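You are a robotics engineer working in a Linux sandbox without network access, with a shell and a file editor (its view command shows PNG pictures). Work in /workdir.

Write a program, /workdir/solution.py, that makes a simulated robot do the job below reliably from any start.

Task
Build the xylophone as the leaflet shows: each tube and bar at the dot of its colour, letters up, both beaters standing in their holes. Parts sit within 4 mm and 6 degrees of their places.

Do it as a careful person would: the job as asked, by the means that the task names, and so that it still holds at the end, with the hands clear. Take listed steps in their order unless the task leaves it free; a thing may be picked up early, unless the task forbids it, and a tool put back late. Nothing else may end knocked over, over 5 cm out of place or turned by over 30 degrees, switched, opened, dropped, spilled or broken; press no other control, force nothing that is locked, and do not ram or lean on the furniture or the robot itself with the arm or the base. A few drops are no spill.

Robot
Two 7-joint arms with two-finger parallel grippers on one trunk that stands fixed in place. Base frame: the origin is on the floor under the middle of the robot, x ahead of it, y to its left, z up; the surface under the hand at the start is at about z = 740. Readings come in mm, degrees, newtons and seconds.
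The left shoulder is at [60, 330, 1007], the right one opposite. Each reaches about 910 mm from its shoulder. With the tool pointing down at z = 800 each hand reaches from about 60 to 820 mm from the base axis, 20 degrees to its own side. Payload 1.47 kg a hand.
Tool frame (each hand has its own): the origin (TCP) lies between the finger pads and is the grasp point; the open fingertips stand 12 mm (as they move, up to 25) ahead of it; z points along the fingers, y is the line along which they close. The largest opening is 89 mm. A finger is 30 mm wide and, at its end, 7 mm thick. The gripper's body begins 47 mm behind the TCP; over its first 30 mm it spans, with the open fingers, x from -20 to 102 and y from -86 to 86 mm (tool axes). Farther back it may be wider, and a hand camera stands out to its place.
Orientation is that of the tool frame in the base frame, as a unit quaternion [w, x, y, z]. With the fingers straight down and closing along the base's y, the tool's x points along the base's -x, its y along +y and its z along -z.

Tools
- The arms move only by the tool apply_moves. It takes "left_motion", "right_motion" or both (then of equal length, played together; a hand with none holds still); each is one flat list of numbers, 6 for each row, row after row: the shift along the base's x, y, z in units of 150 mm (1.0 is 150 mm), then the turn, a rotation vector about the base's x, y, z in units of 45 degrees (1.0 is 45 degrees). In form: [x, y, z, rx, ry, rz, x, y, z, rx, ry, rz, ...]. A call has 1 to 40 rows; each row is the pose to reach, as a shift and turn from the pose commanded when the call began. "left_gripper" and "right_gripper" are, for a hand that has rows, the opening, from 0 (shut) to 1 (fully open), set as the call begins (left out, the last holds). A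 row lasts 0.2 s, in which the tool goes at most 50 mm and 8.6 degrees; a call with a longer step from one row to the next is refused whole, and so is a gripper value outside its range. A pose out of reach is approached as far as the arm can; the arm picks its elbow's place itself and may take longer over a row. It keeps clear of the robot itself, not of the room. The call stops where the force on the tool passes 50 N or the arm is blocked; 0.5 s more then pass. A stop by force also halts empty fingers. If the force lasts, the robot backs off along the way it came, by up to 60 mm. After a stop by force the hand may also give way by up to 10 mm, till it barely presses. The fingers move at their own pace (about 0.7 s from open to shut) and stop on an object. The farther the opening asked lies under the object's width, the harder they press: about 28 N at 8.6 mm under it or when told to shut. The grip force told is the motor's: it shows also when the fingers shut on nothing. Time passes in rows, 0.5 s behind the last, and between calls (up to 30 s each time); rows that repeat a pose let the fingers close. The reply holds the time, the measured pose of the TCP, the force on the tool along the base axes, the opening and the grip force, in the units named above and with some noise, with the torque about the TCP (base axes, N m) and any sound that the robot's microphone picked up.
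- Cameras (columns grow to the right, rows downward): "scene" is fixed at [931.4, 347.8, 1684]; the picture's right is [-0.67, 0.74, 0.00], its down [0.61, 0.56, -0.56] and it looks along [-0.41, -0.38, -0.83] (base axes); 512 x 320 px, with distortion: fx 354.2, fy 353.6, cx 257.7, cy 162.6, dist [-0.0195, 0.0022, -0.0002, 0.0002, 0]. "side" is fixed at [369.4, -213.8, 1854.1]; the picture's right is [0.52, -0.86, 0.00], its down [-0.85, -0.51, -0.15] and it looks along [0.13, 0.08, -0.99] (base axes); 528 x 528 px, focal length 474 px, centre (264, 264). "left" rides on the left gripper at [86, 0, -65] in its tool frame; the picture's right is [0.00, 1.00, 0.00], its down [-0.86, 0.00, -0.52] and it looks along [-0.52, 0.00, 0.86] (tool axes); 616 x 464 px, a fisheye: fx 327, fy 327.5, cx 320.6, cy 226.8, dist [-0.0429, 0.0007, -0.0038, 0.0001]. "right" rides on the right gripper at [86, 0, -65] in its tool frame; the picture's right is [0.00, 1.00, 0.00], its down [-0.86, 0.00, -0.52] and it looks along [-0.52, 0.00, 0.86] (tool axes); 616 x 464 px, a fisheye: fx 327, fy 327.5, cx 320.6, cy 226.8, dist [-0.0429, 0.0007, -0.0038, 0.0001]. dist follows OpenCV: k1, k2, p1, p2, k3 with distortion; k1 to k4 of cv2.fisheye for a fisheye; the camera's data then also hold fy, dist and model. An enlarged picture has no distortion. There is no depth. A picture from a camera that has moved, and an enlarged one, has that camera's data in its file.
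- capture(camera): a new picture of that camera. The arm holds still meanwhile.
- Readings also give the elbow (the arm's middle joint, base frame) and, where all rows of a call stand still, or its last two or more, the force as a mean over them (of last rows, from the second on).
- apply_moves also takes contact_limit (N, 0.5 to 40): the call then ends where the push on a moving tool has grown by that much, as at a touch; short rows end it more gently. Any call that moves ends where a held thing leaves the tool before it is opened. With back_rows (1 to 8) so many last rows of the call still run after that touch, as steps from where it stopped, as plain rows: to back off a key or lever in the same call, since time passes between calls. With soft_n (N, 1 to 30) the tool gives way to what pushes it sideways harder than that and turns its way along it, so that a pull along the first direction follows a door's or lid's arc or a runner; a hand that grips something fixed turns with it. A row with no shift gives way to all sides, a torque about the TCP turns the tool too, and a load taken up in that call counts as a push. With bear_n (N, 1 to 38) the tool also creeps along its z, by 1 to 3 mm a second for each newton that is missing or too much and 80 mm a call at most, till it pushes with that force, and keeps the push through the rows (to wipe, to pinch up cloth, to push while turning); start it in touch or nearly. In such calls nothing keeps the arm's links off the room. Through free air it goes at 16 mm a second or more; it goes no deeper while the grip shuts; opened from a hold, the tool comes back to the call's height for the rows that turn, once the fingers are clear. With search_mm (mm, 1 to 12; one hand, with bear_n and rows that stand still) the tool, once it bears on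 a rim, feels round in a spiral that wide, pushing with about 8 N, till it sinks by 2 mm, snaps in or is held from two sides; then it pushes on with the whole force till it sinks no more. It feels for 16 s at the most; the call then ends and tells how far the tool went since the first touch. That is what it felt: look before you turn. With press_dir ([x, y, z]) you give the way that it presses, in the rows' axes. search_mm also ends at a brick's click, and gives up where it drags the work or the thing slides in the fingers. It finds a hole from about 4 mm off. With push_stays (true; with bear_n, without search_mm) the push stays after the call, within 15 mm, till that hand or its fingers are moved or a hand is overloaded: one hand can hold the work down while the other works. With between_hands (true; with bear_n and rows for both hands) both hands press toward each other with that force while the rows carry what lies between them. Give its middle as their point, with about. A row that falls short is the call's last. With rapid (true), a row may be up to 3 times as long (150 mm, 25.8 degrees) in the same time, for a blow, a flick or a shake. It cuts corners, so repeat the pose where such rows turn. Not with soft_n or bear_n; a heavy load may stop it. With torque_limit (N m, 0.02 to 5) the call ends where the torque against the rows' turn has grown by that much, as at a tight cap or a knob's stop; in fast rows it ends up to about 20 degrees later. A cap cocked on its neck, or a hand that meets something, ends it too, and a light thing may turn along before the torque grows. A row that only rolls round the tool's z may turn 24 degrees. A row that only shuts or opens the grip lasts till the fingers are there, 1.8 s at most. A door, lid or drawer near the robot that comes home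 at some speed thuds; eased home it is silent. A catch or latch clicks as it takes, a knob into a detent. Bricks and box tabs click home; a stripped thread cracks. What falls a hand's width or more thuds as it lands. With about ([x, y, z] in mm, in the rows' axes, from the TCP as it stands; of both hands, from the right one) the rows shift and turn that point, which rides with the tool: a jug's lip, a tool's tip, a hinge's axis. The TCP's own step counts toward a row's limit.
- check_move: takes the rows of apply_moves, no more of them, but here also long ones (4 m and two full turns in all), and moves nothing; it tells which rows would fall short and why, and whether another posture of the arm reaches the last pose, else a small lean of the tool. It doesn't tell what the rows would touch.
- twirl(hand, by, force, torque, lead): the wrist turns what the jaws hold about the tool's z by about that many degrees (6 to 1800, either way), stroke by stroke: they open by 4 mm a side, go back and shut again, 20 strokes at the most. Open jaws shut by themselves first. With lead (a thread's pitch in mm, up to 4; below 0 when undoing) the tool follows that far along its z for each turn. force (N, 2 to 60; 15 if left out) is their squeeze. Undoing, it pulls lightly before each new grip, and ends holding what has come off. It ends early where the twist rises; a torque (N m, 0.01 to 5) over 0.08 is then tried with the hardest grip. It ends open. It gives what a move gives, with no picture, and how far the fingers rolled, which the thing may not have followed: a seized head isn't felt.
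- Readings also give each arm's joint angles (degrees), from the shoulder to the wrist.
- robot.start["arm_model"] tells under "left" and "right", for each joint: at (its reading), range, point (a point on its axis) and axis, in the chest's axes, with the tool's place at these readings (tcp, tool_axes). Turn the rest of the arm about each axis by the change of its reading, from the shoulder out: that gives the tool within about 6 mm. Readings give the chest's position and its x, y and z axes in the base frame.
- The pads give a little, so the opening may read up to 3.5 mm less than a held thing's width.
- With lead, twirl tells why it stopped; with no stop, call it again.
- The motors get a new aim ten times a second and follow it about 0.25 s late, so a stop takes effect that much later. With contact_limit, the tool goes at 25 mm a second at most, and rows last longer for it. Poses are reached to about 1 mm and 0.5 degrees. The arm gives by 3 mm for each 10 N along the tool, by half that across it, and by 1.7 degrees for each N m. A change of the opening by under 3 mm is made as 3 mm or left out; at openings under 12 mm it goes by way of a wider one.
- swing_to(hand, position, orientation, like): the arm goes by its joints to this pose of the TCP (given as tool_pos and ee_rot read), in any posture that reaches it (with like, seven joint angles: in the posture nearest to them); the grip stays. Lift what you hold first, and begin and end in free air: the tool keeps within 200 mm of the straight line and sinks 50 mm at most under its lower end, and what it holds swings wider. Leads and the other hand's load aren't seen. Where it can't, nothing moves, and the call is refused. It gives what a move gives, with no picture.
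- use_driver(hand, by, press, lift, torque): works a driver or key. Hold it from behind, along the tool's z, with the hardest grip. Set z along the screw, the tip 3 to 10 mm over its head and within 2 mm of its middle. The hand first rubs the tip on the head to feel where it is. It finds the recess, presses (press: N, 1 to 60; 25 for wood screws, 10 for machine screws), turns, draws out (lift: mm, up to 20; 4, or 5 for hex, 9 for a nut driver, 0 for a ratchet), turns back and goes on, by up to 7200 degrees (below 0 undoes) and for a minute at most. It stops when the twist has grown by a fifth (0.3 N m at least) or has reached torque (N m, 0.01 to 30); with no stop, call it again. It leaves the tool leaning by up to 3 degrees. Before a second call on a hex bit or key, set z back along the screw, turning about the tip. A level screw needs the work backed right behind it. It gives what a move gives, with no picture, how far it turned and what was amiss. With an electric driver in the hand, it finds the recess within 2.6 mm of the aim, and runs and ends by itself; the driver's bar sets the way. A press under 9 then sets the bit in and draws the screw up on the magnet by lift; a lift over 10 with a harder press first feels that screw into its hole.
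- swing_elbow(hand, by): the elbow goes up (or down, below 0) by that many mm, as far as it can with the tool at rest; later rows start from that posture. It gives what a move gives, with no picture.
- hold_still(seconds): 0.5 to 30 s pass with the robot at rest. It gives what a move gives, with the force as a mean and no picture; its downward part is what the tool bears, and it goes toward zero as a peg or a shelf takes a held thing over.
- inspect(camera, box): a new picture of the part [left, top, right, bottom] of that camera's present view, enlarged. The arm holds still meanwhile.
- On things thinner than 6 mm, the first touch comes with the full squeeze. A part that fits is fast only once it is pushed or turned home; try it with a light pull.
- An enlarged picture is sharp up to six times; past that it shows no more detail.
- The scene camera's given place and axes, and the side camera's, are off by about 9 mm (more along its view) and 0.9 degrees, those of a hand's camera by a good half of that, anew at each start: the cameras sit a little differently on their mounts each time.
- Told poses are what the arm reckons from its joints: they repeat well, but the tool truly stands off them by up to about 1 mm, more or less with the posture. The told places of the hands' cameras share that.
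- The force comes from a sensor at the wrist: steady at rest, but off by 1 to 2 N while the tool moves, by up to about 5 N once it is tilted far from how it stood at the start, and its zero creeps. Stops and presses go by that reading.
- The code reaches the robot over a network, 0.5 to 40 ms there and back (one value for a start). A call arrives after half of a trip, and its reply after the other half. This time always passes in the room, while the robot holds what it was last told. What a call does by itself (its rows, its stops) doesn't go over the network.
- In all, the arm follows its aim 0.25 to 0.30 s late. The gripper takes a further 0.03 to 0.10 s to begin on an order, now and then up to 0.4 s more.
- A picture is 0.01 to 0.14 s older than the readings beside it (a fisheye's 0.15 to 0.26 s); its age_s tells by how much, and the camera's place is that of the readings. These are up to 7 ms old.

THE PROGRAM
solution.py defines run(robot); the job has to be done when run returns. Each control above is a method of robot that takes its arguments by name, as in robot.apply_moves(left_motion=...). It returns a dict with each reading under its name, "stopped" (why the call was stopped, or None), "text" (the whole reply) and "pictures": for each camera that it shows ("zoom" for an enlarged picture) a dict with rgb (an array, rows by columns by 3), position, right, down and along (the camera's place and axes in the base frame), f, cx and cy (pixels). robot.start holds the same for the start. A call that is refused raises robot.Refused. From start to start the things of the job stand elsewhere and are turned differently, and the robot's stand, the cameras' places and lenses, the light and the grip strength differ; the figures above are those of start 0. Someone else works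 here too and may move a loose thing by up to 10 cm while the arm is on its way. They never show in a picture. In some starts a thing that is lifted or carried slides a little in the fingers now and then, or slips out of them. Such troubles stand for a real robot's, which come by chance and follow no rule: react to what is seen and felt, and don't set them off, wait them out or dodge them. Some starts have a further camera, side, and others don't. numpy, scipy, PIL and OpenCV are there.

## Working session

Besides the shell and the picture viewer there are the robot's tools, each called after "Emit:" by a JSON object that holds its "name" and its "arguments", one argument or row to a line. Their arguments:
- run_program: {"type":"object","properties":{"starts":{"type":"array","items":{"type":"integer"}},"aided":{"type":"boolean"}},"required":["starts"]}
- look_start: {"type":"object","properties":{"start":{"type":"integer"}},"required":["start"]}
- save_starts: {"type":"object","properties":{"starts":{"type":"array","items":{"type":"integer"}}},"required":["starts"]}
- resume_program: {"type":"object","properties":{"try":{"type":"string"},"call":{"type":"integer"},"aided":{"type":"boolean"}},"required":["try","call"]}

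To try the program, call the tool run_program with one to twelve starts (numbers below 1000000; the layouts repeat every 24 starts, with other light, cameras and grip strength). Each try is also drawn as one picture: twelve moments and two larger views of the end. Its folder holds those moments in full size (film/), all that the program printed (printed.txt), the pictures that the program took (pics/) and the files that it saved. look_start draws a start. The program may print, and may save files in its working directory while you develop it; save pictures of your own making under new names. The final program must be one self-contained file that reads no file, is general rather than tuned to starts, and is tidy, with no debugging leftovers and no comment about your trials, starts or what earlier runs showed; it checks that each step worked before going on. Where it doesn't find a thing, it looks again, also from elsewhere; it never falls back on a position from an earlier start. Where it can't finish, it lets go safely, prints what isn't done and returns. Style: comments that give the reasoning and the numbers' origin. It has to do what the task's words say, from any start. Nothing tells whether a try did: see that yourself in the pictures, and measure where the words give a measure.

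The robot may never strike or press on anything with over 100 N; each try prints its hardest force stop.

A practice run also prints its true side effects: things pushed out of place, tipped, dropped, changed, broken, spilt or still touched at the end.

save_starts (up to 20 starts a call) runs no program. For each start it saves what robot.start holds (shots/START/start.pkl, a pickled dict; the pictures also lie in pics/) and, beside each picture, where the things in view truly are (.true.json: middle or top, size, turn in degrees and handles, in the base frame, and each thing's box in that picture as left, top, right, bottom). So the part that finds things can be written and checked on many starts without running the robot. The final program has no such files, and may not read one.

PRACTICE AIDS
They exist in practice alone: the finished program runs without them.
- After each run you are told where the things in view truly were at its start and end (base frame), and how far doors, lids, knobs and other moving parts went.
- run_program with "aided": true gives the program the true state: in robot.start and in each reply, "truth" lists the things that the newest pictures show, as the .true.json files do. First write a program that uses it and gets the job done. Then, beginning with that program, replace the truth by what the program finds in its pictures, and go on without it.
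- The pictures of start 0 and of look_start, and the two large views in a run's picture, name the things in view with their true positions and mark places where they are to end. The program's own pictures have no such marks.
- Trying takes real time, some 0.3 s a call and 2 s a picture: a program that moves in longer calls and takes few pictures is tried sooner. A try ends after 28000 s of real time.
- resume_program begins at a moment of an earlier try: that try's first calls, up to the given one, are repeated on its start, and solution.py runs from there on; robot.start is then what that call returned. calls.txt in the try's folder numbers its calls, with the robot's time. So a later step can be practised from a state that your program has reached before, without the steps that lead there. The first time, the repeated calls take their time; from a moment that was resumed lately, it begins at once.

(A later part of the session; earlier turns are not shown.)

View /tmp/v190.png

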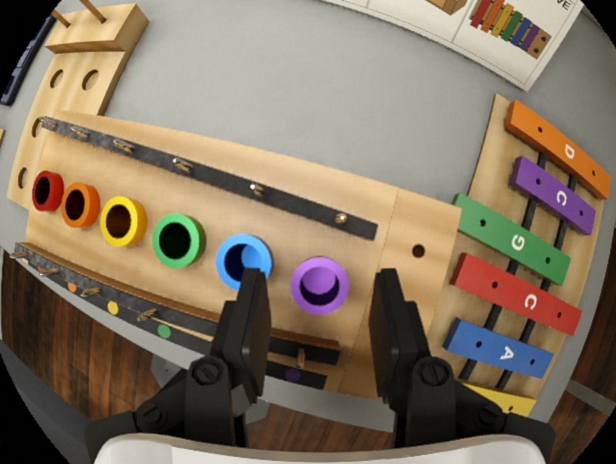

